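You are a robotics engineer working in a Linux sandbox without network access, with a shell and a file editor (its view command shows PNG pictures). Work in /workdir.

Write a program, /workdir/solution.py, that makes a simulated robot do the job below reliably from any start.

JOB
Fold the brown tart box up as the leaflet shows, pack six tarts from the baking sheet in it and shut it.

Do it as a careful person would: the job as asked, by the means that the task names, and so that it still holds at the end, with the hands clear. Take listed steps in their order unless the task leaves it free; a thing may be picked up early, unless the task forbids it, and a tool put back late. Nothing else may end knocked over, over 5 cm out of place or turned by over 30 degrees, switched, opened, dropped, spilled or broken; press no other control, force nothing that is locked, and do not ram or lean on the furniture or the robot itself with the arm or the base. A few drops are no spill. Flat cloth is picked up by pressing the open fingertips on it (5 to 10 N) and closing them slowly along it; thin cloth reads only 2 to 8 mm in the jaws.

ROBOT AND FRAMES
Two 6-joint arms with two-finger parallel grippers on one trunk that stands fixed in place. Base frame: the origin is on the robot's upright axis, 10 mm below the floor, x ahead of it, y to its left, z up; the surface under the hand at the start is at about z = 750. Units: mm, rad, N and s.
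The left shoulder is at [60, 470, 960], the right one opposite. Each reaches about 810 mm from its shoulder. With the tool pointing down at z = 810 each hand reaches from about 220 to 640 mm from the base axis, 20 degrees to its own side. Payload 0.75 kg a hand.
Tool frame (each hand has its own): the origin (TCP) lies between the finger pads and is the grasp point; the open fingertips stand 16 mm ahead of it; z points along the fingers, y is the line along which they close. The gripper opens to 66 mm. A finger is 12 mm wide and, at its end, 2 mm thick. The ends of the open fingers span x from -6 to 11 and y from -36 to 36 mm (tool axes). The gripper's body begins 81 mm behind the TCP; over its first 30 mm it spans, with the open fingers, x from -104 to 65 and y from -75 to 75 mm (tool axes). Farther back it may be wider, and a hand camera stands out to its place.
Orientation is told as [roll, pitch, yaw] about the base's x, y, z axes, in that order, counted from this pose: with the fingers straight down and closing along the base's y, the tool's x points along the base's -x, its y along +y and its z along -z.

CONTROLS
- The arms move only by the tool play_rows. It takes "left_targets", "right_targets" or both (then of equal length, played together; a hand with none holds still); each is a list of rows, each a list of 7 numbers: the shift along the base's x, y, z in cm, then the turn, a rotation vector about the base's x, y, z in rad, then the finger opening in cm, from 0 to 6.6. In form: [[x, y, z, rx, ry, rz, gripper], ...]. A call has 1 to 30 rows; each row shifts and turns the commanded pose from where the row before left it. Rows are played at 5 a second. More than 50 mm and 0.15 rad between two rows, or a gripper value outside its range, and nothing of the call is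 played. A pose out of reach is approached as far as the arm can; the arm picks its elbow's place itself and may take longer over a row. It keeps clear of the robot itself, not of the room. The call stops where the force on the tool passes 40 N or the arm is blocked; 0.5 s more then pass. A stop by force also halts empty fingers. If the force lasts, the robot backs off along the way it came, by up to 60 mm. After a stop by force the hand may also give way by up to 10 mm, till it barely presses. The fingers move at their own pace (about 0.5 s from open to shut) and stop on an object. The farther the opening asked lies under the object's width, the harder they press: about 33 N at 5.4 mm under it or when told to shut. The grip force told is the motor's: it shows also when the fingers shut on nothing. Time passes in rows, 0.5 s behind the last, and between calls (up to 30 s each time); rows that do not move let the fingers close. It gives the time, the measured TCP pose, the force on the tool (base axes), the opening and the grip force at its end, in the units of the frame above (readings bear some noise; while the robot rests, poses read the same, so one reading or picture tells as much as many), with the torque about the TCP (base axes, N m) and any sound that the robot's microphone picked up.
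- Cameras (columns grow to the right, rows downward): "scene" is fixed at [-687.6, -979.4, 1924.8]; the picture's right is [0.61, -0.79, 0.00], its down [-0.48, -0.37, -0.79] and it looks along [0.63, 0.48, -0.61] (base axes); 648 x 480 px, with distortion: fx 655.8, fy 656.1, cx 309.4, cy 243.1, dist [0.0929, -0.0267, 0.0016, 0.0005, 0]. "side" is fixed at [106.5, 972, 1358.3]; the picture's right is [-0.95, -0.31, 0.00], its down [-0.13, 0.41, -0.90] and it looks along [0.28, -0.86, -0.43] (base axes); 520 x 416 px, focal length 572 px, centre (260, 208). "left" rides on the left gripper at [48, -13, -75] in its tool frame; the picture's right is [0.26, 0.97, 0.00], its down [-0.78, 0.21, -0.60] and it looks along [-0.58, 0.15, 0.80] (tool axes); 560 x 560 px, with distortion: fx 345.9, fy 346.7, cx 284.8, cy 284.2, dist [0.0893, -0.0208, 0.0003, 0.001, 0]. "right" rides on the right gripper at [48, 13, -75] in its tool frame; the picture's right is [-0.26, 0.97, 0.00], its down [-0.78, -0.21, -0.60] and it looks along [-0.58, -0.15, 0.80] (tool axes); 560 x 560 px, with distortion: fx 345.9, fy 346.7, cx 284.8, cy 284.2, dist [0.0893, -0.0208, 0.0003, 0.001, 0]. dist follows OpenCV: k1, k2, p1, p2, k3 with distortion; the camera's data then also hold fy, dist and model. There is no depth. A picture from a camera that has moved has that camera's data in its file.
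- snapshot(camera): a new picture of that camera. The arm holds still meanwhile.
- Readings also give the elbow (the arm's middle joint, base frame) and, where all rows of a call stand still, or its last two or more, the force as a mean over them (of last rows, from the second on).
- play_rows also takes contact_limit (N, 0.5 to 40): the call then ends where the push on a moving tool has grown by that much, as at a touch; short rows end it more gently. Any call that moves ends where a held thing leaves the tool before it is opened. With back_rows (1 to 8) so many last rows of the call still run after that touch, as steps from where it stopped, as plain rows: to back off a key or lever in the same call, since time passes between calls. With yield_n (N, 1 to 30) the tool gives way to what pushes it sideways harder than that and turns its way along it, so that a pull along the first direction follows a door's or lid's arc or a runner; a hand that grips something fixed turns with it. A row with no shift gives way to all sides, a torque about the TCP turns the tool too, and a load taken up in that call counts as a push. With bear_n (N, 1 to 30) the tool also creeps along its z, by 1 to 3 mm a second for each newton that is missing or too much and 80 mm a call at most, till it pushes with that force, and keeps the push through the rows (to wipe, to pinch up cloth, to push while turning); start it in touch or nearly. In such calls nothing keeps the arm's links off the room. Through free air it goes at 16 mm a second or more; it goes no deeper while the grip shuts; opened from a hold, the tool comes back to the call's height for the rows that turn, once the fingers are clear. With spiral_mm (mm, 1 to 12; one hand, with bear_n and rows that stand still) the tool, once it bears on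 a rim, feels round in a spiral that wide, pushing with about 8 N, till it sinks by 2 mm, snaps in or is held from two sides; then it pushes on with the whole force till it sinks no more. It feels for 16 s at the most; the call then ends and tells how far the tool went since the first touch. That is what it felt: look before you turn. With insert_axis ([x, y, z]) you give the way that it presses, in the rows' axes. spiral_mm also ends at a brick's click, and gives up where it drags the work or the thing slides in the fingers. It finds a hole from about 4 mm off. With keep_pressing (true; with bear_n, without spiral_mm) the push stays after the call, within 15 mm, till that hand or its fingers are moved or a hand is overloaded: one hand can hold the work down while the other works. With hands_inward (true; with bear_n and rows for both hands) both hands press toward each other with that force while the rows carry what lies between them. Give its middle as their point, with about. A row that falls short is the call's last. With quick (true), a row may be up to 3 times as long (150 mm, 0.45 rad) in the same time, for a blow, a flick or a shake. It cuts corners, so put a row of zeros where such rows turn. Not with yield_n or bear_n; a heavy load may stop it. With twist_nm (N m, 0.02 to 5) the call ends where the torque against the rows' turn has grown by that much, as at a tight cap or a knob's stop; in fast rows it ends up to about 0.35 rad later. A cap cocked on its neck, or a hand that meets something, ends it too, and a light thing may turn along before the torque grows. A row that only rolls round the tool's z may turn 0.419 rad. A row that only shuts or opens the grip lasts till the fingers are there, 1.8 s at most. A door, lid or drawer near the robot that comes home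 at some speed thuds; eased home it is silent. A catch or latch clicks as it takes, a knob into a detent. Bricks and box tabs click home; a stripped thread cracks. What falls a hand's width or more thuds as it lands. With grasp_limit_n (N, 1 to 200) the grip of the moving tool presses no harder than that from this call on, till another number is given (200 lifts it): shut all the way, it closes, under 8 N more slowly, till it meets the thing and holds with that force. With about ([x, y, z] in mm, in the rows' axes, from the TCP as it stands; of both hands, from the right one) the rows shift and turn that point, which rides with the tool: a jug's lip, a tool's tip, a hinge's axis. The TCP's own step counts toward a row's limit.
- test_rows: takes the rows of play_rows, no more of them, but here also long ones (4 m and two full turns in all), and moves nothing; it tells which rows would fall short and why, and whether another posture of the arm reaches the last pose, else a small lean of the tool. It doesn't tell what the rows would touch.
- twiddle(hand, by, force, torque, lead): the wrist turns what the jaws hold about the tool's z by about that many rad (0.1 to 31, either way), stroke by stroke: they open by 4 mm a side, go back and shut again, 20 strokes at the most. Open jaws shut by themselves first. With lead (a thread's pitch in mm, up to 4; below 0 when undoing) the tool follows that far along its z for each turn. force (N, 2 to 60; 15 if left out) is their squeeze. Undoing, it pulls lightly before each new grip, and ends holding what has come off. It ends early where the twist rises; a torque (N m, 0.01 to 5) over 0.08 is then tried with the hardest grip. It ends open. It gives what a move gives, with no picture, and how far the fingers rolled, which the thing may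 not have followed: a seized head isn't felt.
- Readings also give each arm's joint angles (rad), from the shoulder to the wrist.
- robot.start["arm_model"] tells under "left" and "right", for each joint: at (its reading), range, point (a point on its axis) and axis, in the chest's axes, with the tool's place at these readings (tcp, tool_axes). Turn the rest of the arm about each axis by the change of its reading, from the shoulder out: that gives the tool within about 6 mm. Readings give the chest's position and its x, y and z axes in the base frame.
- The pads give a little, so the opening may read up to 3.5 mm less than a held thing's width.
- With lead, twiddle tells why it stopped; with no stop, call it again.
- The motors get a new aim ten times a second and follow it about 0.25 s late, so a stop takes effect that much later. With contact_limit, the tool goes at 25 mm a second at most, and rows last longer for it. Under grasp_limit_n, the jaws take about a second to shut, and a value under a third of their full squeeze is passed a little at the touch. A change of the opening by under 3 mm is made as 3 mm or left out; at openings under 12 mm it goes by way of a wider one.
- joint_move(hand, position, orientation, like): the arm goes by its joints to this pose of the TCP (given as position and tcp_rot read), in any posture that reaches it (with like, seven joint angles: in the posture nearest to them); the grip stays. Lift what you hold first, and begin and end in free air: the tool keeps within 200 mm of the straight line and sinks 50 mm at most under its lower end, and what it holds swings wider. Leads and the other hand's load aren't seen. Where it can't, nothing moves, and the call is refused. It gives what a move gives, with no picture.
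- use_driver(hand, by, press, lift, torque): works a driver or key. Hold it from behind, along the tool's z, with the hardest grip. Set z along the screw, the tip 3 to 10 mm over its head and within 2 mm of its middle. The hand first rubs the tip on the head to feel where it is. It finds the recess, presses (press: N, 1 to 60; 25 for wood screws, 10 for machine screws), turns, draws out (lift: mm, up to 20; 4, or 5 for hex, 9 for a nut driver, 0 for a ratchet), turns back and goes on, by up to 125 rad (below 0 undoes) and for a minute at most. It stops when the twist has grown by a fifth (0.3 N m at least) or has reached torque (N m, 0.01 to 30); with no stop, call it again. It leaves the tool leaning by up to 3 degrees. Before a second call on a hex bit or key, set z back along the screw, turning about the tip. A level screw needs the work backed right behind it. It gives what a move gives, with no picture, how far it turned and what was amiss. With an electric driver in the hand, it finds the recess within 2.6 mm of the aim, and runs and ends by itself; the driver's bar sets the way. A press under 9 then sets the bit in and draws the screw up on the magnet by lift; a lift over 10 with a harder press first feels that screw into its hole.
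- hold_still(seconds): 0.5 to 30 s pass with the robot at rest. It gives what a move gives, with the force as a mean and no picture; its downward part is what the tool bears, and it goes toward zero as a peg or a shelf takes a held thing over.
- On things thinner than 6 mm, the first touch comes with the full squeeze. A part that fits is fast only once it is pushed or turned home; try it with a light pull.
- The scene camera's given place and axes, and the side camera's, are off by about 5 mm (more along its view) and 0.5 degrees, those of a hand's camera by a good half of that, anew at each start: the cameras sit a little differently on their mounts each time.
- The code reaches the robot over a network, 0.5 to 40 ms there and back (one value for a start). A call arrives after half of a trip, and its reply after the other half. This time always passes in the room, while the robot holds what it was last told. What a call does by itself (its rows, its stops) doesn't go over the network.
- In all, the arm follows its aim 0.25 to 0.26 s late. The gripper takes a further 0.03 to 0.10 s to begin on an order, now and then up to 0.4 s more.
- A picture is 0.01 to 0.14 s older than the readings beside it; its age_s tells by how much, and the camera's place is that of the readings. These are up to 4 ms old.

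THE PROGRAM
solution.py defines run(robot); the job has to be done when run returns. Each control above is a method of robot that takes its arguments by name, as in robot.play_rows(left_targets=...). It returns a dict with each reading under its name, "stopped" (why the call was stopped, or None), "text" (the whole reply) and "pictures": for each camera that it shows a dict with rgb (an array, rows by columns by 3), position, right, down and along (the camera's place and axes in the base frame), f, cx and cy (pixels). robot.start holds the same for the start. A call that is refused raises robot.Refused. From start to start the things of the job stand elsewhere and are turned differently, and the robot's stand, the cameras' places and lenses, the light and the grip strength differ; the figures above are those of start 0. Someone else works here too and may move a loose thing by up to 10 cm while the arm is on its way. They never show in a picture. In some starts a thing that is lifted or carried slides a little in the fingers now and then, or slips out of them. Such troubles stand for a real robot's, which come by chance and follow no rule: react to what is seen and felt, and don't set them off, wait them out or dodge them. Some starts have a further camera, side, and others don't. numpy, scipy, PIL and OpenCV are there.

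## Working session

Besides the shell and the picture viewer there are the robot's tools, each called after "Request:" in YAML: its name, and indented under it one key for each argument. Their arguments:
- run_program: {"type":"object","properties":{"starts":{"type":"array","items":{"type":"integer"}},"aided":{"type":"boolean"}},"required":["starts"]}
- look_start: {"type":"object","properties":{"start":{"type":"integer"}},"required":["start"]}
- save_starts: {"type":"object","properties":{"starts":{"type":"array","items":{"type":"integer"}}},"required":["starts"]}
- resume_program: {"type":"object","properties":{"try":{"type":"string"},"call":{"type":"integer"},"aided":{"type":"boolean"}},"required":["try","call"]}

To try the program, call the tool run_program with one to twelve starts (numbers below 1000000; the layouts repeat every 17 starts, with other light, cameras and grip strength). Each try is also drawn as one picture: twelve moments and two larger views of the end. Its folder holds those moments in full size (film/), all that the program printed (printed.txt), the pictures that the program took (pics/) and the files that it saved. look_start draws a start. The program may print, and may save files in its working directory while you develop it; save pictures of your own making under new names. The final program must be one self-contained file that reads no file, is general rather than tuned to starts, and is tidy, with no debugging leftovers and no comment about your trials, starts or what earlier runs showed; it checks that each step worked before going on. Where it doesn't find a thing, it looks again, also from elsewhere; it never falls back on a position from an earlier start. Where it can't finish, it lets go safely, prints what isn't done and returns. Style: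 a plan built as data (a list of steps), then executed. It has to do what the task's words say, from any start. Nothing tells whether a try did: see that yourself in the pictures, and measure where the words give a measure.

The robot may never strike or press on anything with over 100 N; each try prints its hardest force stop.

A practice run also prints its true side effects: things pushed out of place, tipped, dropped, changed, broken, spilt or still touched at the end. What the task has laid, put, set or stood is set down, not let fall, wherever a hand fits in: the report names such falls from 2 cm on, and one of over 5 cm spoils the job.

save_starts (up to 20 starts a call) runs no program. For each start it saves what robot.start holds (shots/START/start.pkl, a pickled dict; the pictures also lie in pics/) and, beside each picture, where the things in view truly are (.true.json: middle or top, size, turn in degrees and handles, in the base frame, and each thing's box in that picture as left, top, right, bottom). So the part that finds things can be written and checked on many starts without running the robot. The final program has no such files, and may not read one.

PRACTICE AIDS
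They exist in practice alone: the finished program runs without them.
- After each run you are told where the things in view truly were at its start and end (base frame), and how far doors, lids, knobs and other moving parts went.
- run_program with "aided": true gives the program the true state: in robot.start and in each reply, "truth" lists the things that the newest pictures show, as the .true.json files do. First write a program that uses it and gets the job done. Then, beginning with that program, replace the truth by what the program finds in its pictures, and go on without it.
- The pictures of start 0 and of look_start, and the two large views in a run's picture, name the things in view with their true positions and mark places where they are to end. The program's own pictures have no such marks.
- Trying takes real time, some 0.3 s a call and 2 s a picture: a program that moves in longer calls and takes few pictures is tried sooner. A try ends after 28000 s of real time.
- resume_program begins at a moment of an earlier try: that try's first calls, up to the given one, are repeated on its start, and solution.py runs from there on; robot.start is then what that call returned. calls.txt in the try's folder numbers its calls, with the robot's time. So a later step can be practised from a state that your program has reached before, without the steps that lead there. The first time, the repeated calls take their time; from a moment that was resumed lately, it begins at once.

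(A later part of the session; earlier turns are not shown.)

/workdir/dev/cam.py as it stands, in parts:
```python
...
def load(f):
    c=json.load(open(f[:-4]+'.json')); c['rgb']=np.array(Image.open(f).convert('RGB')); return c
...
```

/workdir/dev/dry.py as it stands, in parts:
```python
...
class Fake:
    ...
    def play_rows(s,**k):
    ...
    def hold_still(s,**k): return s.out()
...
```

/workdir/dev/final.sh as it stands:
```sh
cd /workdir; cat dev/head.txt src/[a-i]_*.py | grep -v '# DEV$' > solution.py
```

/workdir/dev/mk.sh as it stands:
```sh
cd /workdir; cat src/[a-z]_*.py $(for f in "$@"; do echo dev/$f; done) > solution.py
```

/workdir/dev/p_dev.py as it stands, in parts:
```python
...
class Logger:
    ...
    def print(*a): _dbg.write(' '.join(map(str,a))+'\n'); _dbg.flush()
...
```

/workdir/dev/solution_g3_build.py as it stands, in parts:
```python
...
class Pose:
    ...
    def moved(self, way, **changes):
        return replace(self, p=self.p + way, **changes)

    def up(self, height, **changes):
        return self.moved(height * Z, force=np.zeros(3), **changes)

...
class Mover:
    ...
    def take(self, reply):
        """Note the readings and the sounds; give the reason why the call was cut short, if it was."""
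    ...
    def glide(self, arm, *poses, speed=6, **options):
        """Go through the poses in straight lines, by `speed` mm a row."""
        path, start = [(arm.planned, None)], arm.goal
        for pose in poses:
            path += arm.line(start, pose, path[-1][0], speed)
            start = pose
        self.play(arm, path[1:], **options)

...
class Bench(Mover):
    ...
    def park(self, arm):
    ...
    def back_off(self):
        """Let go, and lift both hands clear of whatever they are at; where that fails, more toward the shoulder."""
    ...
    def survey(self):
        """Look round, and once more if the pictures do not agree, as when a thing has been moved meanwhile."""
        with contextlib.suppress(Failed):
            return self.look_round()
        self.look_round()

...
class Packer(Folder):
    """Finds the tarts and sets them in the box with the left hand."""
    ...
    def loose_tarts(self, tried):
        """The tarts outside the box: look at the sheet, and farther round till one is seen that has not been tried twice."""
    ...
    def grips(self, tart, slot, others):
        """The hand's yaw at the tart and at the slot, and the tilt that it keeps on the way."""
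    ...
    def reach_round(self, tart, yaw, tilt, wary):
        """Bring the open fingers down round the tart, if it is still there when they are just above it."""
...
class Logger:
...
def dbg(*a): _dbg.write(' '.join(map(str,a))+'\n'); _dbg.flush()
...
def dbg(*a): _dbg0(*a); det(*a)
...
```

Request:
run_program:
  starts: [700009,1,13]
  aided: true

```text
start 700009: the program ran to its end; ended at 414 s after 273 calls; force stops 0; side effects: butter tart broken; butter tart broken; butter tart broken; butter tart broken; picture: runs/099_start700009/film.png
truly, at the start (base frame, mm): brown tart box middle [293.0, -237.0, 751.0], turned 176.0 degrees; tart middle [535.0, 5.0, 764.0], turned -140.0 degrees; brown tart box inside top [293.0, -238.0, 753.0], turned 176.0 degrees; tart middle [558.0, 76.0, 764.0], turned 146.0 degrees; tart middle [460.0, 29.0, 764.0], turned -103.0 degrees; tart middle [506.0, 173.0, 764.0], turned 109.0 degrees; tart middle [483.0, 101.0, 764.0], turned -177.0 degrees; tart middle [581.0, 148.0, 764.0], turned 72.0 degrees; brown tart box front wall middle [301.0, -130.0, 751.0], turned to -0.0 degrees (shut 90.0, open 0.0); brown tart box wall top middle [303.0, -101.0, 751.0], turned to -0.0 degrees (shut 90.0, open 0.0); brown tart box inner wall middle [305.0, -72.0, 751.0], turned to -0.0 degrees (shut 90.0, open 0.0); brown tart box right side middle [161.0, -227.0, 751.0], turned to -0.0 degrees (shut 90.0, open 0.0); brown tart box left front ear middle [433.0, -139.0, 751.0], turned to -0.0 degrees (shut 90.0, open 0.0); brown tart box left side middle [425.0, -246.0, 751.0], turned to 0.0 degrees (shut 90.0, open 0.0); brown tart box back wall middle [285.0, -344.0, 751.0], turned to -0.0 degrees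 (shut 90.0, open 0.0); brown tart box right back ear middle [154.0, -333.0, 751.0], turned to 0.0 degrees (shut 90.0, open 0.0)
truly, at the end (base frame, mm): brown tart box middle [293.0, -237.0, 751.0], turned 176.0 degrees; tart middle [535.0, 5.0, 764.0], turned -140.0 degrees; brown tart box inside top [293.0, -238.0, 753.0], turned 176.0 degrees; tart middle [555.0, 77.0, 764.0], turned 146.0 degrees; tart middle [459.0, 30.0, 764.0], turned -102.0 degrees; tart middle [505.0, 173.0, 764.0], turned 108.0 degrees; tart middle [485.0, 103.0, 764.0], turned -179.0 degrees; tart middle [579.0, 149.0, 764.0], turned 71.0 degrees; baking sheet middle [521.0, 89.0, 755.0], turned 162.0 degrees; brown tart box lid middle [278.0, -445.0, 751.0], turned to 0.0 degrees (shut 90.0, open 0.0); brown tart box back wall middle [285.0, -344.0, 751.0], turned to -0.0 degrees (shut 90.0, open 0.0); brown tart box left lid wing middle [399.0, -457.0, 751.0], turned to 0.0 degrees (shut 90.0, open 0.0); brown tart box left back ear middle [417.0, -353.0, 751.0], turned to 0.0 degrees (shut 90.0, open 0.0); brown tart box lid flap middle [271.0, -543.0, 751.0], turned to 0.0 degrees (shut 90.0, open 0.0); brown tart box left side middle [425.0, -246.0, 751.0], turned to 0.0 degrees (shut 90.0, open 0.0); brown tart box front wall middle [301.0, -130.0, 751.0], turned to -0.0 degrees (shut 90.0, open 0.0)
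truly, parts that move: brown tart box front wall turns from 90 (shut) to 0 (open) degrees: -0 at the start, -0 to -0 on the way, -0 at the end; brown tart box wall top turns from 90 (shut) to 0 (open) degrees: -0 at the start, -0 to -0 on the way, -0 at the end; brown tart box inner wall turns from 90 (shut) to 0 (open) degrees: -0 at the start, -0 to -0 on the way, -0 at the end; brown tart box right side turns from 90 (shut) to 0 (open) degrees: -0 at the start, -0 to -0 on the way, -0 at the end; brown tart box left front ear turns from 90 (shut) to 0 (open) degrees: -0 at the start, -0 to -0 on the way, -0 at the end; brown tart box left side turns from 90 (shut) to 0 (open) degrees: 0 at the start, 0 to 0 on the way, 0 at the end; brown tart box back wall turns from 90 (shut) to 0 (open) degrees: -0 at the start, -0 to -0 on the way, -0 at the end; brown tart box right back ear turns from 90 (shut) to 0 (open) degrees: 0 at the start, 0 to 0 on the way, 0 at the end

start 1: the program ran to its end; ended at 448 s after 314 calls; force stops 0; side effects: butter tart broken; picture: runs/099_start1/film.png
truly, at the start (base frame, mm): brown tart box middle [304.0, -207.0, 732.0], turned 179.0 degrees; tart middle [448.0, 218.0, 745.0], turned 49.0 degrees; brown tart box inside top [304.0, -208.0, 734.0], turned 179.0 degrees; tart middle [373.0, 202.0, 745.0], turned 123.0 degrees; tart middle [314.0, 110.0, 745.0], turned 160.0 degrees; tart middle [464.0, 141.0, 745.0], turned 12.0 degrees; tart middle [298.0, 186.0, 745.0], turned -163.0 degrees; tart middle [389.0, 126.0, 745.0], turned 86.0 degrees; brown tart box wall top middle [307.0, -70.0, 732.0], turned to -0.0 degrees (shut 90.0, open 0.0); brown tart box inner wall middle [308.0, -42.0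, 732.0], turned to -0.0 degrees (shut 90.0, open 0.0); brown tart box front wall middle [306.0, -99.0, 732.0], turned to -0.0 degrees (shut 90.0, open 0.0); baking sheet middle [381.0, 164.0, 736.0], turned 102.0 degrees; brown tart box right front ear middle [174.0, -96.0, 732.0], turned to -0.0 degrees (shut 90.0, open 0.0); brown tart box left front ear middle [438.0, -102.0, 732.0], turned to -0.0 degrees (shut 90.0, open 0.0); brown tart box right side middle [172.0, -204.0, 732.0], turned to 0.0 degrees (shut 90.0, open 0.0); brown tart box left side middle [436.0, -209.0, 732.0], turned to 0.0 degrees (shut 90.0, open 0.0)
truly, at the end (base frame, mm): brown tart box middle [304.0, -207.0, 732.0], turned 179.0 degrees; tart middle [448.0, 219.0, 745.0], turned 51.0 degrees; brown tart box inside top [304.0, -208.0, 734.0], turned 179.0 degrees; tart middle [368.0, 202.0, 745.0], turned 123.0 degrees; tart middle [312.0, 114.0, 745.0], turned 158.0 degrees; tart middle [462.0, 146.0, 745.0], turned 10.0 degrees; tart middle [295.0, 191.0, 745.0], turned -163.0 degrees; tart middle [388.0, 124.0, 745.0], turned 86.0 degrees; baking sheet middle [381.0, 164.0, 736.0], turned 102.0 degrees; brown tart box lid middle [300.0, -416.0, 732.0], turned to 0.0 degrees (shut 90.0, open 0.0); brown tart box back wall middle [302.0, -314.0, 732.0], turned to -0.0 degrees (shut 90.0, open 0.0); brown tart box lid flap middle [298.0, -513.0, 732.0], turned to 0.0 degrees (shut 90.0, open 0.0); brown tart box inner wall middle [308.0, -42.0, 732.0], turned to -0.0 degrees (shut 90.0, open 0.0); brown tart box left lid wing middle [422.0, -421.0, 732.0], turned to 0.0 degrees (shut 90.0, open 0.0); brown tart box left front ear middle [438.0, -102.0, 732.0], turned to -0.0 degrees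 (shut 90.0, open 0.0); brown tart box right lid wing middle [178.0, -417.0, 732.0], turned to 0.0 degrees (shut 90.0, open 0.0)
truly, parts that move: brown tart box wall top turns from 90 (shut) to 0 (open) degrees: -0 at the start, -0 to -0 on the way, -0 at the end; brown tart box inner wall turns from 90 (shut) to 0 (open) degrees: -0 at the start, -0 to -0 on the way, -0 at the end; brown tart box front wall turns from 90 (shut) to 0 (open) degrees: -0 at the start, -0 to -0 on the way, -0 at the end; brown tart box right front ear turns from 90 (shut) to 0 (open) degrees: -0 at the start, -0 to -0 on the way, -0 at the end; brown tart box left front ear turns from 90 (shut) to 0 (open) degrees: -0 at the start, -0 to -0 on the way, -0 at the end; brown tart box right side turns from 90 (shut) to 0 (open) degrees: 0 at the start, 0 to 0 on the way, 0 at the end; brown tart box left side turns from 90 (shut) to 0 (open) degrees: 0 at the start, 0 to 0 on the way, 0 at the end; brown tart box right back ear turns from 90 (shut) to 0 (open) degrees: 0 at the start, 0 to 0 on the way, 0 at the end

start 13: the program ran to its end; ended at 400 s after 268 calls; force stops 0; side effects: butter tart broken; butter tart broken; picture: runs/099_start13/film.png
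truly, at the start (base frame, mm): brown tart box middle [447.0, -167.0, 733.0], turned 175.0 degrees; tart middle [484.0, 215.0, 745.0], turned 15.0 degrees; brown tart box inside top [447.0, -169.0, 734.0], turned 175.0 degrees; tart middle [492.0, 292.0, 745.0], turned 89.0 degrees; tart middle [477.0, 138.0, 745.0], turned -59.0 degrees; tart middle [406.0, 300.0, 745.0], turned 52.0 degrees; tart middle [391.0, 146.0, 745.0], turned -96.0 degrees; tart middle [398.0, 223.0, 745.0], turned -22.0 degrees; baking sheet middle [441.0, 219.0, 736.0], turned -6.0 degrees; brown tart box right front ear middle [326.0, -48.0, 733.0], turned to -0.0 degrees (shut 90.0, open 0.0); brown tart box right side middle [316.0, -155.0, 733.0], turned to 0.0 degrees (shut 90.0, open 0.0); brown tart box right back ear middle [306.0, -261.0, 733.0], turned to 0.0 degrees (shut 90.0, open 0.0); brown tart box front wall middle [457.0, -61.0, 733.0], turned to -0.0 degrees (shut 90.0, open 0.0); brown tart box wall top middle [460.0, -32.0, 733.0], turned to -0.0 degrees (shut 90.0, open 0.0); brown tart box inner wall middle [463.0, -4.0, 733.0], turned to -0.0 degrees (shut 90.0, open 0.0); brown tart box back wall middle [437.0, -274.0, 733.0], turned to -0.0 degrees (shut 90.0, open 0.0)
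truly, at the end (base frame, mm): brown tart box middle [447.0, -167.0, 733.0], turned 175.0 degrees; tart middle [483.0, 218.0, 745.0], turned 15.0 degrees; brown tart box inside top [447.0, -169.0, 734.0], turned 175.0 degrees; tart middle [491.0, 295.0, 745.0], turned 88.0 degrees; tart middle [477.0, 138.0, 745.0], turned -59.0 degrees; tart middle [404.0, 304.0, 745.0], turned 53.0 degrees; tart middle [389.0, 149.0, 745.0], turned -96.0 degrees; tart middle [397.0, 224.0, 745.0], turned -21.0 degrees; baking sheet middle [441.0, 219.0, 736.0], turned -6.0 degrees; brown tart box inner wall middle [463.0, -4.0, 733.0], turned to -0.0 degrees (shut 90.0, open 0.0); brown tart box wall top middle [460.0, -32.0, 733.0], turned to -0.0 degrees (shut 90.0, open 0.0); brown tart box right lid wing middle [306.0, -368.0, 733.0], turned to 0.0 degrees (shut 90.0, open 0.0); brown tart box right front ear middle [326.0, -48.0, 733.0], turned to -0.0 degrees (shut 90.0, open 0.0); brown tart box front wall middle [457.0, -61.0, 733.0], turned to -0.0 degrees (shut 90.0, open 0.0); brown tart box lid middle [428.0, -376.0, 733.0], turned to 0.0 degrees (shut 90.0, open 0.0); brown tart box lid flap middle [419.0, -473.0, 733.0], turned to 0.0 degrees (shut 90.0, open 0.0)
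truly, parts that move: brown tart box right front ear turns from 90 (shut) to 0 (open) degrees: -0 at the start, -0 to -0 on the way, -0 at the end; brown tart box right side turns from 90 (shut) to 0 (open) degrees: 0 at the start, 0 to 0 on the way, 0 at the end; brown tart box right back ear turns from 90 (shut) to 0 (open) degrees: 0 at the start, 0 to 0 on the way, 0 at the end; brown tart box front wall turns from 90 (shut) to 0 (open) degrees: -0 at the start, -0 to -0 on the way, -0 at the end; brown tart box wall top turns from 90 (shut) to 0 (open) degrees: -0 at the start, -0 to -0 on the way, -0 at the end; brown tart box inner wall turns from 90 (shut) to 0 (open) degrees: -0 at the start, -0 to -0 on the way, -0 at the end; brown tart box back wall turns from 90 (shut) to 0 (open) degrees: -0 at the start, -0 to -0 on the way, -0 at the end; brown tart box right lid wing turns from 90 (shut) to 0 (open) degrees: 0 at the start, 0 to 0 on the way, 0 at the end
```

```bash
cd /workdir; cp dev/final_096.py solution.py; for d in runs/099_*; do echo $d; grep '^G\|!!\|TEXT' $d/dbg.txt | cut -c1-220; done
```

```text
runs/099_start1
#107 TEXT stopped in row 1 (left hand): the held thing left the tool; the commanded pose is now the measured one
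#108 TEXT stopped in row 1 (left hand): the held thing left the tool; the commanded pose is now the measured one
G 0 0 200 54:54.1/0.2 51:51.0/0.0 48:48.6/0.1 44:44.5/1.4 41:39.4/6.0 42.5/0.1 39.4/5.6 up 39.4/5.9 dn 39.4/5.5
#118 TEXT stopped in row 1 (left hand): the held thing left the tool; the commanded pose is now the measured one
G 0 0 6 54:54.1/0.0 51:50.0/0.0 48:47.3/0.6 44:44.5/0.9 41:41.8/3.1 41.5/1.2 41.5/1.5 up 41.5/2.1 dn 41.5/1.8
#130 TEXT stopped in row 1 (left hand): the held thing left the tool; the commanded pose is now the measured one
G 0 0 3 54:54.1/0.0 51:50.0/0.0 48:45.9/0.0 44:44.5/1.0 41:41.5/2.1 38:41.5/2.3 41.5/2.9 41.5/2.5 up 41.5/1.7 dn 41.5/2.0
G 1 0 6 54:55.4/0.0 51:51.3/0.1 48:41.8/11.8 47.9/0.1 47.9/0.2 up 47.9/0.1 dn 47.9/0.3
#159 TEXT stopped in row 1 (left hand): the held thing left the tool; the commanded pose is now the measured one
G 1 0 3 54:53.0/0.1 51:50.0/0.1 48:47.6/0.1 44:42.8/2.6 42.8/2.9 42.8/2.1 up 42.8/2.3 dn 42.8/2.7
#169 TEXT stopped in row 1 (left hand): the held thing left the tool; the commanded pose is now the measured one
#170 TEXT stopped in row 1 (left hand): the held thing left the tool; the commanded pose is now the measured one
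#171 TEXT stopped in row 1 (left hand): the held thing left the tool; the commanded pose is now the measured one
G 1 0 200 54:54.1/0.1 51:51.0/0.1 48:47.9/0.0 44:44.2/0.8 41:41.5/1.9 38:37.1/7.5 37.1/7.4 37.1/7.2 up 36.7/7.8 dn 36.7/7.5
G 2 0 3 54:53.4/0.1 51:49.6/0.1 48:45.9/1.3 44:44.2/0.5 41:43.5/2.5 43.5/2.7 43.5/1.8 up 43.5/2.4 dn 43.5/2.4
#201 TEXT stopped in row 1 (left hand): the held thing left the tool; the commanded pose is now the measured one
#202 TEXT stopped in row 1 (left hand): the held thing left the tool; the commanded pose is now the measured one
#203 TEXT stopped in row 1 (left hand): the held thing left the tool; the commanded pose is now the measured one
G 2 0 200 54:53.4/0.0 51:50.7/0.0 48:49.0/0.0 44:45.2/1.7 41:41.1/0.0 38:32.6/14.6 37.1/27.2 38.4/2.3 up 38.4/2.2 dn 38.4/2.4
#214 TEXT stopped in row 1 (left hand): the held thing left the tool; the commanded pose is now the measured one
#215 TEXT stopped in row 1 (left hand): the held thing left the tool; the commanded pose is now the measured one
G 2 0 6 54:53.0/0.1 51:50.0/0.1 48:46.9/0.1 44:43.9/0.1 41:40.5/1.2 38:37.7/0.8 35:36.4/5.0 36.4/4.0 36.4/4.0 up 36.4/4.4 dn 36.4/4.2
G 3 0 200 54:54.1/0.0 51:51.0/0.1 48:46.2/2.4 49.0/0.2 49.0/0.2 up 48.6/0.0 dn 48.6/0.0
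#247 TEXT stopped in row 1 (left hand): the held thing left the tool; the commanded pose is now the measured one
!! Stopped('stopped in row 1 (left hand): the held thing left the tool; the commanded pose is now the measured one')
#259 TEXT stopped in row 1 (left hand): the held thing left the tool; the commanded pose is now the measured one
#260 TEXT stopped in row 1 (left hand): the held thing left the tool; the commanded pose is now the measured one
G 4 0 6 54:54.1/0.1 51:50.0/0.0 48:47.3/1.1 44:44.9/1.0 41:42.2/4.4 41.8/3.3 41.8/2.8 up 41.8/3.2 dn 41.8/2.9
#274 TEXT stopped in row 1 (left hand): the held thing left the tool; the commanded pose is now the measured one
!! Stopped('stopped in row 1 (left hand): the held thing left the tool; the commanded pose is now the measured one')
#287 TEXT stopped in row 1 (left hand): the held thing left the tool; the commanded pose is now the measured one
#288 TEXT stopped in row 1 (left hand): the held thing left the tool; the commanded pose is now the measured one
G 5 0 3 54:52.4/0.1 51:51.7/0.0 48:47.9/0.1 44:44.5/1.9 41:41.8/3.2 41.8/3.1 41.8/2.9 up 41.8/3.0 dn 41.8/3.4
#298 TEXT stopped in row 1 (left hand): the held thing left the tool; the commanded pose is now the measured one
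#299 TEXT stopped in row 1 (left hand): the held thing left the tool; the commanded pose is now the measured one
G 5 0 200 54:53.7/0.1 51:51.0/0.0 48:47.9/0.1 44:42.8/2.2 41:41.1/3.6 41.1/3.5 41.1/4.1 up 41.1/3.8 dn 41.1/3.7
#309 TEXT stopped in row 1 (left hand): the held thing left the tool; the commanded pose is now the measured one
#313 TEXT stopped in row 2 (left hand): the held thing left the tool; the commanded pose is now the measured one
!! Stopped('stopped in row 2 (left hand): the held thing left the tool; the commanded pose is now the measured one')
runs/099_start13
#106 TEXT stopped in row 1 (left hand): the held thing left the tool; the commanded pose is now the measured one
#107 TEXT stopped in row 1 (left hand): the held thing left the tool; the commanded pose is now the measured one
G 0 0 200 54:54.0/0.0 51:51.1/0.2 48:48.8/0.1 44:43.0/4.9 42.9/4.8 42.9/5.0 up 42.9/4.8 dn 43.1/5.2
#119 TEXT stopped in row 1 (left hand): the held thing left the tool; the commanded pose is now the measured one
!! Stopped('stopped in row 1 (left hand): the held thing left the tool; the commanded pose is now the measured one')
#131 TEXT stopped in row 1 (left hand): the held thing left the tool; the commanded pose is now the measured one
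G 1 0 6 54:54.3/0.1 51:51.3/0.0 48:47.2/1.9 44:45.3/2.6 45.3/2.9 45.3/2.6 up 45.3/2.8 dn 45.4/2.8
#141 TEXT stopped in row 1 (left hand): the held thing left the tool; the commanded pose is now the measured one
G 1 0 3 54:54.2/0.0 51:50.3/0.2 48:46.1/1.0 44:46.1/2.0 41:46.1/2.0 38:46.1/1.8 35:46.1/1.9 32:46.1/2.3 46.1/2.5 46.1/2.3 up 46.1/2.4 dn 46.2/2.6
#155 TEXT stopped in row 1 (left hand): the held thing left the tool; the commanded pose is now the measured one
#156 TEXT stopped in row 1 (left hand): the held thing left the tool; the commanded pose is now the measured one
G 1 0 200 54:54.0/0.1 51:51.0/0.0 48:47.8/0.9 44:39.5/11.0 41.6/15.3 45.1/2.1 up 45.0/1.9 dn 45.1/1.7
#173 TEXT stopped in row 1 (left hand): the held thing left the tool; the commanded pose is now the measured one
#174 TEXT stopped in row 1 (left hand): the held thing left the tool; the commanded pose is now the measured one
G 2 0 3 54:54.0/0.0 51:50.3/1.2 48:48.0/1.4 44:47.3/2.0 41:47.3/1.1 38:47.3/1.9 35:47.3/2.3 47.3/1.7 47.3/1.8 up 47.3/1.7 dn 47.4/1.8
#187 TEXT stopped in row 1 (left hand): the held thing left the tool; the commanded pose is now the measured one
#188 TEXT stopped in row 1 (left hand): the held thing left the tool; the commanded pose is now the measured one
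#189 TEXT stopped in row 1 (left hand): the held thing left the tool; the commanded pose is now the measured one
G 2 0 200 54:54.0/0.0 51:51.1/0.0 48:48.1/0.4 44:43.2/1.6 41:37.8/13.8 39.2/4.5 41.8/3.9 up 41.7/4.0 dn 41.9/4.0
#199 TEXT stopped in row 1 (left hand): the held thing left the tool; the commanded pose is now the measured one
G 2 0 6 54:54.0/0.0 51:51.0/0.1 48:46.1/1.3 44:44.0/2.0 41:42.4/3.4 42.3/3.3 42.3/3.1 up 42.3/3.2 dn 42.4/2.9
#218 TEXT stopped in row 1 (left hand): the held thing left the tool; the commanded pose is now the measured one
#219 TEXT stopped in row 1 (left hand): the held thing left the tool; the commanded pose is now the measured one
#220 TEXT stopped in row 1 (left hand): the held thing left the tool; the commanded pose is now the measured one
G 3 0 200 54:53.9/0.0 51:49.3/1.1 48:47.1/1.8 44:43.9/0.1 41:37.6/13.1 41.8/3.6 41.8/3.9 up 41.8/4.2 dn 41.8/3.9
#230 TEXT stopped in row 1 (left hand): the held thing left the tool; the commanded pose is now the measured one
#231 TEXT stopped in row 1 (left hand): the held thing left the tool; the commanded pose is now the measured one
G 3 0 6 54:53.6/0.1 51:50.6/0.2 48:46.5/2.1 44:44.2/2.0 41:41.1/0.0 38:40.8/4.4 40.8/4.2 40.8/4.6 up 40.8/5.2 dn 40.8/4.3
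G 3 0 3 54:54.0/0.0 51:50.0/0.1 48:48.0/0.0 44:46.7/1.2 41:45.9/1.8 38:45.5/1.8 35:45.5/1.5 32:45.5/1.6 45.5/1.4 45.5/1.3 up 45.5/1.7 dn 45.4/1.7
#267 TEXT stopped in row 1 (left hand): the held thing left the tool; the commanded pose is now the measured one
!! Stopped('stopped in row 1 (left hand): the held thing left the tool; the commanded pose is now the measured one')
runs/099_start700009
#107 TEXT stopped in row 1 (left hand): the held thing left the tool; the commanded pose is now the measured one
#108 TEXT stopped in row 1 (left hand): the held thing left the tool; the commanded pose is now the measured one
G 0 6 200 54:54.1/0.1 51:51.0/0.1 48:47.9/0.1 44:44.5/1.5 41:41.5/1.1 38:36.4/6.3 36.4/5.7 36.4/5.3 up 36.4/5.4 dn 36.4/5.6
#119 TEXT stopped in row 1 (left hand): the held thing left the tool; the commanded pose is now the measured one
#120 TEXT stopped in row 1 (left hand): the held thing left the tool; the commanded pose is now the measured one
#121 TEXT stopped in row 1 (left hand): the held thing left the tool; the commanded pose is now the measured one
#124 TEXT stopped in row 1 (left hand): the held thing left the tool; the commanded pose is now the measured one
!! Stopped('stopped in row 1 (left hand): the held thing left the tool; the commanded pose is now the measured one')
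#137 TEXT stopped in row 1 (left hand): the held thing left the tool; the commanded pose is now the measured one
#138 TEXT stopped in row 1 (left hand): the held thing left the tool; the commanded pose is now the measured one
G 1 0 6 54:55.8/0.1 51:51.7/0.0 48:49.0/0.0 44:44.5/1.0 41:41.5/0.2 38:38.8/2.3 38.8/2.5 38.8/2.7 up 38.8/2.1 dn 38.8/2.5
#151 TEXT stopped in row 1 (left hand): the held thing left the tool; the commanded pose is now the measured one
#152 TEXT stopped in row 1 (left hand): the held thing left the tool; the commanded pose is now the measured one
G 1 0 3 54:54.1/0.1 51:51.0/0.1 48:47.9/0.2 44:44.9/0.1 41:41.5/1.5 38:38.4/1.6 35:35.4/3.9 35.4/3.9 35.4/3.5 up 35.4/3.0 dn 35.4/3.0
#164 TEXT stopped in row 1 (left hand): the held thing left the tool; the commanded pose is now the measured one
#165 TEXT stopped in row 1 (left hand): the held thing left the tool; the commanded pose is now the measured one
G 1 0 200 54:54.1/0.0 51:51.0/0.0 48:47.9/0.1 44:43.9/0.1 41:41.1/0.8 38:39.1/0.3 35:33.3/6.5 33.0/6.1 33.0/6.2 up 33.0/6.6 dn 33.0/6.1
#184 TEXT stopped in row 1 (left hand): the held thing left the tool; the commanded pose is now the measured one
#185 TEXT stopped in row 1 (left hand): the held thing left the tool; the commanded pose is now the measured one
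G 2 0 3 54:54.1/0.1 51:50.3/0.1 48:46.2/0.0 44:42.5/1.4 41:42.8/1.0 38:42.2/1.0 35:42.2/1.5 32:42.2/1.6 42.2/1.1 42.2/1.3 up 42.2/1.8 dn 42.2/1.4
G 2 0 200 54:53.7/0.0 51:50.7/0.0 48:47.9/0.1 44:40.1/17.7 44.5/0.7 44.5/0.5 up 44.5/0.4 dn 44.5/0.0
#208 TEXT stopped in row 1 (left hand): the held thing left the tool; the commanded pose is now the measured one
#209 TEXT stopped in row 1 (left hand): the held thing left the tool; the commanded pose is now the measured one
#213 TEXT stopped in row 1 (left hand): the held thing left the tool; the commanded pose is now the measured one
!! Stopped('stopped in row 1 (left hand): the held thing left the tool; the commanded pose is now the measured one')
#227 TEXT stopped in row 1 (left hand): the held thing left the tool; the commanded pose is now the measured one
G 3 18 200 54:54.1/0.1 51:51.0/0.5 48:47.9/0.0 44:44.5/1.3 41:39.4/3.6 39.4/3.3 39.4/3.8 up 39.4/2.9 dn 39.4/3.5
#237 TEXT stopped in row 1 (left hand): the held thing left the tool; the commanded pose is now the measured one
#238 TEXT stopped in row 1 (left hand): the held thing left the tool; the commanded pose is now the measured one
#243 TEXT stopped in row 7 (left hand): the held thing left the tool; the commanded pose is now the measured one
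!! Stopped('stopped in row 7 (left hand): the held thing left the tool; the commanded pose is now the measured one')
#257 TEXT stopped in row 1 (left hand): the held thing left the tool; the commanded pose is now the measured one
G 4 12 6 54:54.1/0.1 51:50.3/0.1 48:46.2/0.8 44:44.9/0.7 41:41.8/1.1 38:38.8/4.1 38.8/2.5 38.8/3.9 up 38.8/3.0 dn 38.8/2.9
#272 TEXT stopped in row 1 (left hand): the held thing left the tool; the commanded pose is now the measured one
!! Stopped('stopped in row 1 (left hand): the held thing left the tool; the commanded pose is now the measured one')
```

```bash
cd /workdir; cat > dev/g5.py <<'EOF'
WORKER=Packer
def run(robot):
    L=Logger(robot); m=Packer(L); m.survey(); m.park(m.right); a=m.left; rng=np.random.default_rng(0)
    tarts=m.loose_tarts(np.empty((0,3)))[:6]; out=[]
    def note(s,r):
        why=m.take(r); s.append((r['clock']-t0,a.gap,a.grip,bool(why)))
    def jaws(s,gaps,lim):
        note(s,L.play_rows(left_targets=[[0,0,.002*(-1)**i,0,0,0,g/10] for i,g in enumerate(gaps)],grasp_limit_n=lim)); a.goal=replace(a.goal,gap=gaps[-1])
    def watch(s,n):
        for _ in range(n): note(s,L.hold_still(seconds=rng.uniform(.5,.6)))
    for k,tart in enumerate(tarts):
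        try:
            yaw,_,tilt=m.grips(tart,tart,np.delete(tarts,k,0)); m.reach_round(tart,yaw,tilt,False); home=a.goal
            for j in range(12):
                way='ABCDEF'[(j+k)%6]; s=[]; t0=m.reply['clock']
                if way=='A': jaws(s,[0],3); watch(s,7)
                if way=='B': jaws(s,[0],1); watch(s,9)
                if way=='C': jaws(s,[0],2); watch(s,8)
                if way=='D': jaws(s,list(np.arange(56,30,-3.2)),3); watch(s,4)
                if way=='E': jaws(s,[52],3); watch(s,1); jaws(s,[0],3); watch(s,7)
                if way=='F':
                    for g in np.arange(54,34,-3.2): jaws(s,[g],3)
                    watch(s,2)
                n=len(s); jaws(s,[0],3); watch(s,3); out.append((way,n,s))
                free=replace(a.goal,gap=min(a.gap+14,62)); m.glide(a,free,free,speed=40)
                m.glide(a,replace(home,gap=66),home.moved(home.R@(rng.uniform(-1,1,3)*(1,2.5,2)),gap=66),speed=4)
            m.glide(a,home.up(64),speed=6)
        except (Stopped,Unreachable) as e: dbg('!!',repr(e)); m.back_off()
    pickle.dump(out,open('out.pkl','wb'))
EOF
sh dev/mk.sh g5.py
cat > dev/g5a.py <<'EOF'
import pickle,glob,sys,numpy as np
for d in sorted(glob.glob(f'/workdir/runs/{sys.argv[1]}_*')):
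    O=pickle.load(open(d+'/out.pkl','rb')); print(d)
    for w in sorted({o[0] for o in O}):
        S=[(n,np.array(s)) for ww,n,s in O if ww==w]
        print(' ',w,len(S),'max1',np.sort([s[:n,2].max() for n,s in S]).round().astype(int),'max2',np.sort([s[n:,2].max() for n,s in S]).round().astype(int),'end %.1f/%.1f'%tuple(np.median([s[-1,1:3] for n,s in S],0)),'stops',int(sum(s[:,3].sum() for n,s in S)))
        if len(sys.argv)>2 and d.endswith(sys.argv[2]):
            for n,s in S[:2]: print('     ',' '.join('%.1f:%.0f/%.0f%s'%(*r[:3],'!'*int(r[3])) for r in s))
EOF
```

```text
(no output)
```

Request:
run_program:
  starts: [700009,1,13]
  aided: true

```text
start 700009: the program ran to its end; ended at 1300 s after 999 calls; force stops 0; side effects: butter tart broken; butter tart broken; picture: runs/100_start700009/film.png
truly, at the start (base frame, mm): brown tart box middle [293.0, -237.0, 751.0], turned 176.0 degrees; tart middle [535.0, 5.0, 764.0], turned -140.0 degrees; brown tart box inside top [293.0, -238.0, 753.0], turned 176.0 degrees; tart middle [558.0, 76.0, 764.0], turned 146.0 degrees; tart middle [460.0, 29.0, 764.0], turned -103.0 degrees; tart middle [506.0, 173.0, 764.0], turned 109.0 degrees; tart middle [483.0, 101.0, 764.0], turned -177.0 degrees; tart middle [581.0, 148.0, 764.0], turned 72.0 degrees; brown tart box front wall middle [301.0, -130.0, 751.0], turned to -0.0 degrees (shut 90.0, open 0.0); brown tart box wall top middle [303.0, -101.0, 751.0], turned to -0.0 degrees (shut 90.0, open 0.0); brown tart box inner wall middle [305.0, -72.0, 751.0], turned to -0.0 degrees (shut 90.0, open 0.0); brown tart box right side middle [161.0, -227.0, 751.0], turned to -0.0 degrees (shut 90.0, open 0.0); brown tart box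 left front ear middle [433.0, -139.0, 751.0], turned to -0.0 degrees (shut 90.0, open 0.0); brown tart box left side middle [425.0, -246.0, 751.0], turned to 0.0 degrees (shut 90.0, open 0.0); brown tart box back wall middle [285.0, -344.0, 751.0], turned to -0.0 degrees (shut 90.0, open 0.0); brown tart box right back ear middle [154.0, -333.0, 751.0], turned to 0.0 degrees (shut 90.0, open 0.0)
truly, at the end (base frame, mm): brown tart box middle [293.0, -237.0, 751.0], turned 176.0 degrees; tart middle [537.0, 7.0, 764.0], turned -140.0 degrees; brown tart box inside top [293.0, -238.0, 753.0], turned 176.0 degrees; tart middle [560.0, 80.0, 764.0], turned 145.0 degrees; tart middle [465.0, 31.0, 764.0], turned -101.0 degrees; tart middle [505.0, 180.0, 764.0], turned 105.0 degrees; tart middle [482.0, 102.0, 764.0], turned -178.0 degrees; tart middle [586.0, 148.0, 764.0], turned 76.0 degrees; baking sheet middle [523.0, 92.0, 755.0], turned 162.0 degrees; brown tart box left front ear middle [433.0, -139.0, 751.0], turned to -0.0 degrees (shut 90.0, open 0.0); brown tart box lid middle [278.0, -445.0, 751.0], turned to 0.0 degrees (shut 90.0, open 0.0); brown tart box back wall middle [285.0, -344.0, 751.0], turned to -0.0 degrees (shut 90.0, open 0.0); brown tart box left lid wing middle [399.0, -457.0, 751.0], turned to 0.0 degrees (shut 90.0, open 0.0); brown tart box left back ear middle [417.0, -353.0, 751.0], turned to 0.0 degrees (shut 90.0, open 0.0); brown tart box lid flap middle [271.0, -543.0, 751.0], turned to 0.0 degrees (shut 90.0, open 0.0); brown tart box inner wall middle [305.0, -72.0, 751.0], turned to -0.0 degrees (shut 90.0, open 0.0)
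truly, parts that move: brown tart box front wall turns from 90 (shut) to 0 (open) degrees: -0 at the start, -0 to -0 on the way, -0 at the end; brown tart box wall top turns from 90 (shut) to 0 (open) degrees: -0 at the start, -0 to -0 on the way, -0 at the end; brown tart box inner wall turns from 90 (shut) to 0 (open) degrees: -0 at the start, -0 to -0 on the way, -0 at the end; brown tart box right side turns from 90 (shut) to 0 (open) degrees: -0 at the start, -0 to -0 on the way, -0 at the end; brown tart box left front ear turns from 90 (shut) to 0 (open) degrees: -0 at the start, -0 to -0 on the way, -0 at the end; brown tart box left side turns from 90 (shut) to 0 (open) degrees: 0 at the start, 0 to 0 on the way, 0 at the end; brown tart box back wall turns from 90 (shut) to 0 (open) degrees: -0 at the start, -0 to -0 on the way, -0 at the end; brown tart box right back ear turns from 90 (shut) to 0 (open) degrees: 0 at the start, 0 to 0 on the way, 0 at the end

start 1: the program ran to its end; ended at 1431 s after 1181 calls; force stops 0; side effects: butter tart broken; picture: runs/100_start1/film.png
truly, at the start (base frame, mm): brown tart box middle [304.0, -207.0, 732.0], turned 179.0 degrees; tart middle [448.0, 218.0, 745.0], turned 49.0 degrees; brown tart box inside top [304.0, -208.0, 734.0], turned 179.0 degrees; tart middle [373.0, 202.0, 745.0], turned 123.0 degrees; tart middle [314.0, 110.0, 745.0], turned 160.0 degrees; tart middle [464.0, 141.0, 745.0], turned 12.0 degrees; tart middle [298.0, 186.0, 745.0], turned -163.0 degrees; tart middle [389.0, 126.0, 745.0], turned 86.0 degrees; brown tart box wall top middle [307.0, -70.0, 732.0], turned to -0.0 degrees (shut 90.0, open 0.0); brown tart box inner wall middle [308.0,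 -42.0, 732.0], turned to -0.0 degrees (shut 90.0, open 0.0); brown tart box front wall middle [306.0, -99.0, 732.0], turned to -0.0 degrees (shut 90.0, open 0.0); baking sheet middle [381.0, 164.0, 736.0], turned 102.0 degrees; brown tart box right front ear middle [174.0, -96.0, 732.0], turned to -0.0 degrees (shut 90.0, open 0.0); brown tart box left front ear middle [438.0, -102.0, 732.0], turned to -0.0 degrees (shut 90.0, open 0.0); brown tart box right side middle [172.0, -204.0, 732.0], turned to 0.0 degrees (shut 90.0, open 0.0); brown tart box left side middle [436.0, -209.0, 732.0], turned to 0.0 degrees (shut 90.0, open 0.0)
truly, at the end (base frame, mm): brown tart box middle [304.0, -207.0, 732.0], turned 179.0 degrees; tart middle [445.0, 215.0, 745.0], turned 53.0 degrees; brown tart box inside top [304.0, -208.0, 734.0], turned 179.0 degrees; tart middle [372.0, 200.0, 745.0], turned 129.0 degrees; tart middle [315.0, 109.0, 745.0], turned 156.0 degrees; tart middle [463.0, 141.0, 745.0], turned 11.0 degrees; tart middle [298.0, 187.0, 745.0], turned -152.0 degrees; tart middle [386.0, 124.0, 745.0], turned 79.0 degrees; baking sheet middle [378.0, 163.0, 736.0], turned 102.0 degrees; brown tart box inner wall middle [308.0, -42.0, 732.0], turned to -0.0 degrees (shut 90.0, open 0.0); brown tart box left front ear middle [438.0, -102.0, 732.0], turned to -0.0 degrees (shut 90.0, open 0.0); brown tart box wall top middle [307.0, -70.0, 732.0], turned to -0.0 degrees (shut 90.0, open 0.0); brown tart box lid middle [300.0, -416.0, 732.0], turned to 0.0 degrees (shut 90.0, open 0.0); brown tart box front wall middle [306.0, -99.0, 732.0], turned to -0.0 degrees (shut 90.0, open 0.0); brown tart box back wall middle [302.0, -314.0, 732.0], turned to -0.0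 degrees (shut 90.0, open 0.0); brown tart box lid flap middle [298.0, -513.0, 732.0], turned to 0.0 degrees (shut 90.0, open 0.0)
truly, parts that move: brown tart box wall top turns from 90 (shut) to 0 (open) degrees: -0 at the start, -0 to -0 on the way, -0 at the end; brown tart box inner wall turns from 90 (shut) to 0 (open) degrees: -0 at the start, -0 to -0 on the way, -0 at the end; brown tart box front wall turns from 90 (shut) to 0 (open) degrees: -0 at the start, -0 to -0 on the way, -0 at the end; brown tart box right front ear turns from 90 (shut) to 0 (open) degrees: -0 at the start, -0 to -0 on the way, -0 at the end; brown tart box left front ear turns from 90 (shut) to 0 (open) degrees: -0 at the start, -0 to -0 on the way, -0 at the end; brown tart box right side turns from 90 (shut) to 0 (open) degrees: 0 at the start, 0 to 0 on the way, 0 at the end; brown tart box left side turns from 90 (shut) to 0 (open) degrees: 0 at the start, 0 to 0 on the way, 0 at the end; brown tart box right back ear turns from 90 (shut) to 0 (open) degrees: 0 at the start, 0 to 0 on the way, 0 at the end

start 13: the program ran to its end; ended at 1613 s after 1180 calls; force stops 0; side effects: none; picture: runs/100_start13/film.png
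truly, at the start (base frame, mm): brown tart box middle [447.0, -167.0, 733.0], turned 175.0 degrees; tart middle [484.0, 215.0, 745.0], turned 15.0 degrees; brown tart box inside top [447.0, -169.0, 734.0], turned 175.0 degrees; tart middle [492.0, 292.0, 745.0], turned 89.0 degrees; tart middle [477.0, 138.0, 745.0], turned -59.0 degrees; tart middle [406.0, 300.0, 745.0], turned 52.0 degrees; tart middle [391.0, 146.0, 745.0], turned -96.0 degrees; tart middle [398.0, 223.0, 745.0], turned -22.0 degrees; baking sheet middle [441.0, 219.0, 736.0], turned -6.0 degrees; brown tart box right front ear middle [326.0, -48.0, 733.0], turned to -0.0 degrees (shut 90.0, open 0.0); brown tart box right side middle [316.0, -155.0, 733.0], turned to 0.0 degrees (shut 90.0, open 0.0); brown tart box right back ear middle [306.0, -261.0, 733.0], turned to 0.0 degrees (shut 90.0, open 0.0); brown tart box front wall middle [457.0, -61.0, 733.0], turned to -0.0 degrees (shut 90.0, open 0.0); brown tart box wall top middle [460.0, -32.0, 733.0], turned to -0.0 degrees (shut 90.0, open 0.0); brown tart box inner wall middle [463.0, -4.0, 733.0], turned to -0.0 degrees (shut 90.0, open 0.0); brown tart box back wall middle [437.0, -274.0, 733.0], turned to -0.0 degrees (shut 90.0, open 0.0)
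truly, at the end (base frame, mm): brown tart box middle [447.0, -167.0, 733.0], turned 175.0 degrees; tart middle [486.0, 216.0, 745.0], turned 27.0 degrees; brown tart box inside top [447.0, -169.0, 734.0], turned 175.0 degrees; tart middle [493.0, 292.0, 745.0], turned 88.0 degrees; tart middle [475.0, 139.0, 745.0], turned -54.0 degrees; tart middle [410.0, 300.0, 745.0], turned 53.0 degrees; tart middle [391.0, 143.0, 745.0], turned -97.0 degrees; tart middle [402.0, 224.0, 745.0], turned -25.0 degrees; baking sheet middle [441.0, 219.0, 736.0], turned -6.0 degrees; brown tart box inner wall middle [463.0, -4.0, 733.0], turned to -0.0 degrees (shut 90.0, open 0.0); brown tart box wall top middle [460.0, -32.0, 733.0], turned to -0.0 degrees (shut 90.0, open 0.0); brown tart box front wall middle [457.0, -61.0, 733.0], turned to -0.0 degrees (shut 90.0, open 0.0); brown tart box left front ear middle [589.0, -73.0, 733.0], turned to -0.0 degrees (shut 90.0, open 0.0); brown tart box right front ear middle [326.0, -48.0, 733.0], turned to -0.0 degrees (shut 90.0, open 0.0); brown tart box right lid wing middle [306.0, -368.0, 733.0], turned to 0.0 degrees (shut 90.0, open 0.0); brown tart box lid middle [428.0, -376.0, 733.0], turned to 0.0 degrees (shut 90.0, open 0.0)
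truly, parts that move: brown tart box right front ear turns from 90 (shut) to 0 (open) degrees: -0 at the start, -0 to -0 on the way, -0 at the end; brown tart box right side turns from 90 (shut) to 0 (open) degrees: 0 at the start, 0 to 0 on the way, 0 at the end; brown tart box right back ear turns from 90 (shut) to 0 (open) degrees: 0 at the start, 0 to 0 on the way, 0 at the end; brown tart box front wall turns from 90 (shut) to 0 (open) degrees: -0 at the start, -0 to -0 on the way, -0 at the end; brown tart box wall top turns from 90 (shut) to 0 (open) degrees: -0 at the start, -0 to -0 on the way, -0 at the end; brown tart box inner wall turns from 90 (shut) to 0 (open) degrees: -0 at the start, -0 to -0 on the way, -0 at the end; brown tart box back wall turns from 90 (shut) to 0 (open) degrees: -0 at the start, -0 to -0 on the way, -0 at the end; brown tart box right lid wing turns from 90 (shut) to 0 (open) degrees: 0 at the start, 0 to 0 on the way, 0 at the end
```

```bash
cd /workdir; cp dev/final_096.py solution.py; python3 dev/g5a.py 100 700009
```

```text
/workdir/runs/100_start1
  A 12 max1 [ 3  4  4  6  7  8  8  9  9  9  9 10] max2 [3 3 3 3 3 4 4 4 4 4 4 5] end 41.3/3.3 stops 0
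  B 12 max1 [ 1  2  5  6  8  8  9 10 11 11 12 13] max2 [2 3 3 3 4 4 4 4 4 4 6 7] end 41.0/3.4 stops 0
  C 12 max1 [ 2  4  5  6  7  7  7  8  9 10 10 10] max2 [2 2 3 3 4 4 4 4 5 5 5 8] end 41.1/3.8 stops 0
  D 12 max1 [ 2  2  2  2  3  4  4  4  4  5 10 11] max2 [2 2 2 3 3 4 4 4 4 5 5 5] end 41.1/3.5 stops 0
  E 12 max1 [ 2  2  4  5  5  8  9 10 10 11 11 12] max2 [2 2 3 4 4 4 4 4 5 5 5 5] end 40.3/4.1 stops 0
  F 12 max1 [ 2  2  2  2  2  3  3  3  4  4  7 25] max2 [2 2 2 2 2 2 2 3 4 4 4 5] end 41.6/2.5 stops 12
/workdir/runs/100_start13
  A 12 max1 [2 2 3 3 3 4 5 5 6 6 6 6] max2 [2 2 2 2 2 3 3 3 3 3 3 3] end 45.5/2.5 stops 0
  B 12 max1 [ 1  1  3  6  6  6  6  6  6  7  8 16] max2 [ 2  2  2  2  2  3  3  3  3  3  3 16] end 45.9/2.2 stops 1
  C 12 max1 [2 2 6 6 6 6 7 7 7 7 7 7] max2 [2 2 2 2 2 2 3 3 3 3 3 3] end 46.5/2.3 stops 0
  D 12 max1 [2 2 2 2 2 2 2 2 3 3 3 4] max2 [2 2 2 2 2 2 2 2 3 3 3 4] end 46.5/2.0 stops 0
  E 12 max1 [2 2 2 2 2 2 3 3 5 6 6 8] max2 [1 2 2 2 2 2 2 3 3 3 3 3] end 46.8/2.3 stops 0
  F 12 max1 [2 2 2 2 2 2 2 2 2 3 3 3] max2 [1 2 2 2 2 2 2 2 2 2 2 3] end 47.6/1.8 stops 8
/workdir/runs/100_start700009
  A 10 max1 [ 3  3  4  5  6  7  8  9 10 10] max2 [2 3 3 3 4 4 4 4 5 5] end 37.2/3.0 stops 0
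      2.1:44/9 3.3:40/10 4.3:39/4 5.3:39/4 6.3:39/4 7.5:39/4 8.6:39/4 9.7:39/4 10.5:39/4 11.6:39/4 12.7:39/4 13.8:39/5
      2.0:44/7 3.0:41/10 4.0:40/2 5.2:40/2 6.3:40/2 7.4:40/3 8.5:40/3 9.6:40/2 10.3:40/3 11.3:40/3 12.5:40/2 13.6:40/2
  B 10 max1 [ 1  1  2  3  3  4  4  8  9 10] max2 [3 3 3 3 4 4 4 4 4 9] end 38.6/3.1 stops 0
      2.1:44/1 3.2:44/1 4.3:44/1 5.3:44/1 6.5:44/1 7.6:44/1 8.6:44/1 9.7:44/1 10.7:44/1 11.7:44/1 12.9:39/9 14.1:39/3 15.2:39/4 16.3:39/4
      2.3:44/10 3.5:40/9 4.5:38/3 5.6:38/3 6.7:39/4 7.9:39/3 8.9:39/4 10.0:39/4 11.2:39/4 12.3:39/4 13.0:39/4 14.0:39/3 15.2:39/3 16.3:39/3
  C 10 max1 [ 2  3  4  4  5  6  8 10 11 12] max2 [2 2 2 3 3 3 3 4 4 5] end 39.0/2.8 stops 0
      2.8:42/6 3.9:40/2 5.1:40/3 6.2:40/3 7.2:40/2 8.3:40/3 9.4:40/3 10.5:40/3 11.6:40/3 12.3:40/3 13.3:40/2 14.4:40/3 15.6:40/3
      2.1:44/1 3.3:39/1 4.4:39/4 5.4:39/4 6.5:39/4 7.6:39/4 8.7:39/4 9.7:39/3 10.9:39/4 11.6:39/4 12.7:39/3 13.8:39/4 14.9:39/3
  D 10 max1 [ 2  2  3  3  3  4  4  6 12 12] max2 [2 2 2 3 3 4 4 5 5 5] end 38.6/3.2 stops 0
      3.8:41/2 4.9:41/2 5.9:41/2 7.0:41/2 8.1:41/2 8.8:41/2 9.8:41/2 11.0:41/2 12.0:41/2
      3.4:38/1 4.6:39/4 5.6:39/4 6.7:39/3 7.8:39/4 8.5:39/4 9.5:39/4 10.6:39/4 11.7:39/4
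  E 10 max1 [ 3  3  8  8  9 10 10 10 12 13] max2 [2 2 3 3 4 4 4 4 4 4] end 39.0/3.2 stops 0
      1.3:51/0 2.4:51/0 4.3:42/9 5.3:39/9 6.4:39/4 7.4:39/3 8.4:39/4 9.6:39/3 10.6:39/3 11.6:39/4 12.4:39/3 13.4:39/4 14.4:39/3 15.4:39/3
      1.5:51/0 2.6:51/0 3.8:43/8 4.8:42/2 5.8:42/1 6.9:42/2 8.0:42/1 9.1:42/1 10.3:42/2 11.4:42/2 12.1:42/2 13.1:42/1 14.2:42/2 15.3:42/1
  F 10 max1 [ 1  2  2  2  2  3  6  8  9 10] max2 [1 2 2 2 2 3 3 3 4 5] end 39.2/2.2 stops 14
      1.3:54/0 2.5:50/0 3.7:47/0 5.3:45/1! 6.7:44/10 8.0:40/2 8.7:40/3 9.7:40/2 10.9:40/2 11.6:40/3 12.6:40/2 13.7:40/2 14.8:40/2
      1.3:53/0 2.6:50/0 3.8:46/0 5.6:44/1! 7.2:42/2! 7.9:42/2 8.6:42/2 9.8:42/2 10.9:42/2 11.6:42/2 12.7:42/2 13.8:42/2 14.8:42/2
```

```bash
cd /workdir; sh dev/final.sh; cmp solution.py dev/final_096.py && echo same; python3 dev/lint.py; grep -n -i "dbg\|DEV\|truth\|open(\|pickle\|trial\|earlier run\|print(" solution.py; head -30 solution.py; ls runs | sed 's/.*start//' | sort -nu | awk '$1>150' | tr '\n' ' '
```

```text
same
unused top ['run']
unused defs ['run']
unused attrs set()
fold_ear unused {'angles'} undefined set()
straighten unused {'angles'} undefined set()
1859 lines; longest 139 []
613:    def refitted(trial, widest):
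614:        return fit_box(trial, views, dict.fromkeys([*trial.bent(locked), *outcome], 5), widest)
616:    def best(trials):
617:        return max(trials, key=lambda trial: merit(trial, views))
1854:            print(f"Could not {step.name}: {why}. Not done:", "; ".join(each.name for each in PLAN[number:]))
1857:        print("The box is folded up, holds six tarts and is shut.")
"""Folds the brown tart box up, packs six tarts from the baking sheet in it and shuts it.

The steps are listed in PLAN, at the end. The hand cameras find the box and measure its creases after every move on it;
a fold is repeated till it holds. Lengths are in mm, forces in N, folds, tilts and headings in degrees, joints in rad.
"""
import contextlib
import copy
import itertools
import re
from dataclasses import dataclass, field, replace

import cv2
import numpy as np
from scipy.optimize import least_squares
from scipy.spatial.distance import cdist
from scipy.spatial.transform import Rotation

X, Y, Z = np.eye(3)
DOWN = np.diag([-1.0, 1.0, -1.0])
HANDS = ("left", "right")


class Failed(Exception):
    """A step could not be done."""


class Stopped(Exception):
    """The robot ended a move early."""


151 152 160 161 162 163 164 165 166 167 168 169 170 172 174 176 178 31414 500006 500008 500010 500011 500012 700000 700009 700010 700011 700012 700013 700014 700015 700016 999999 
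```

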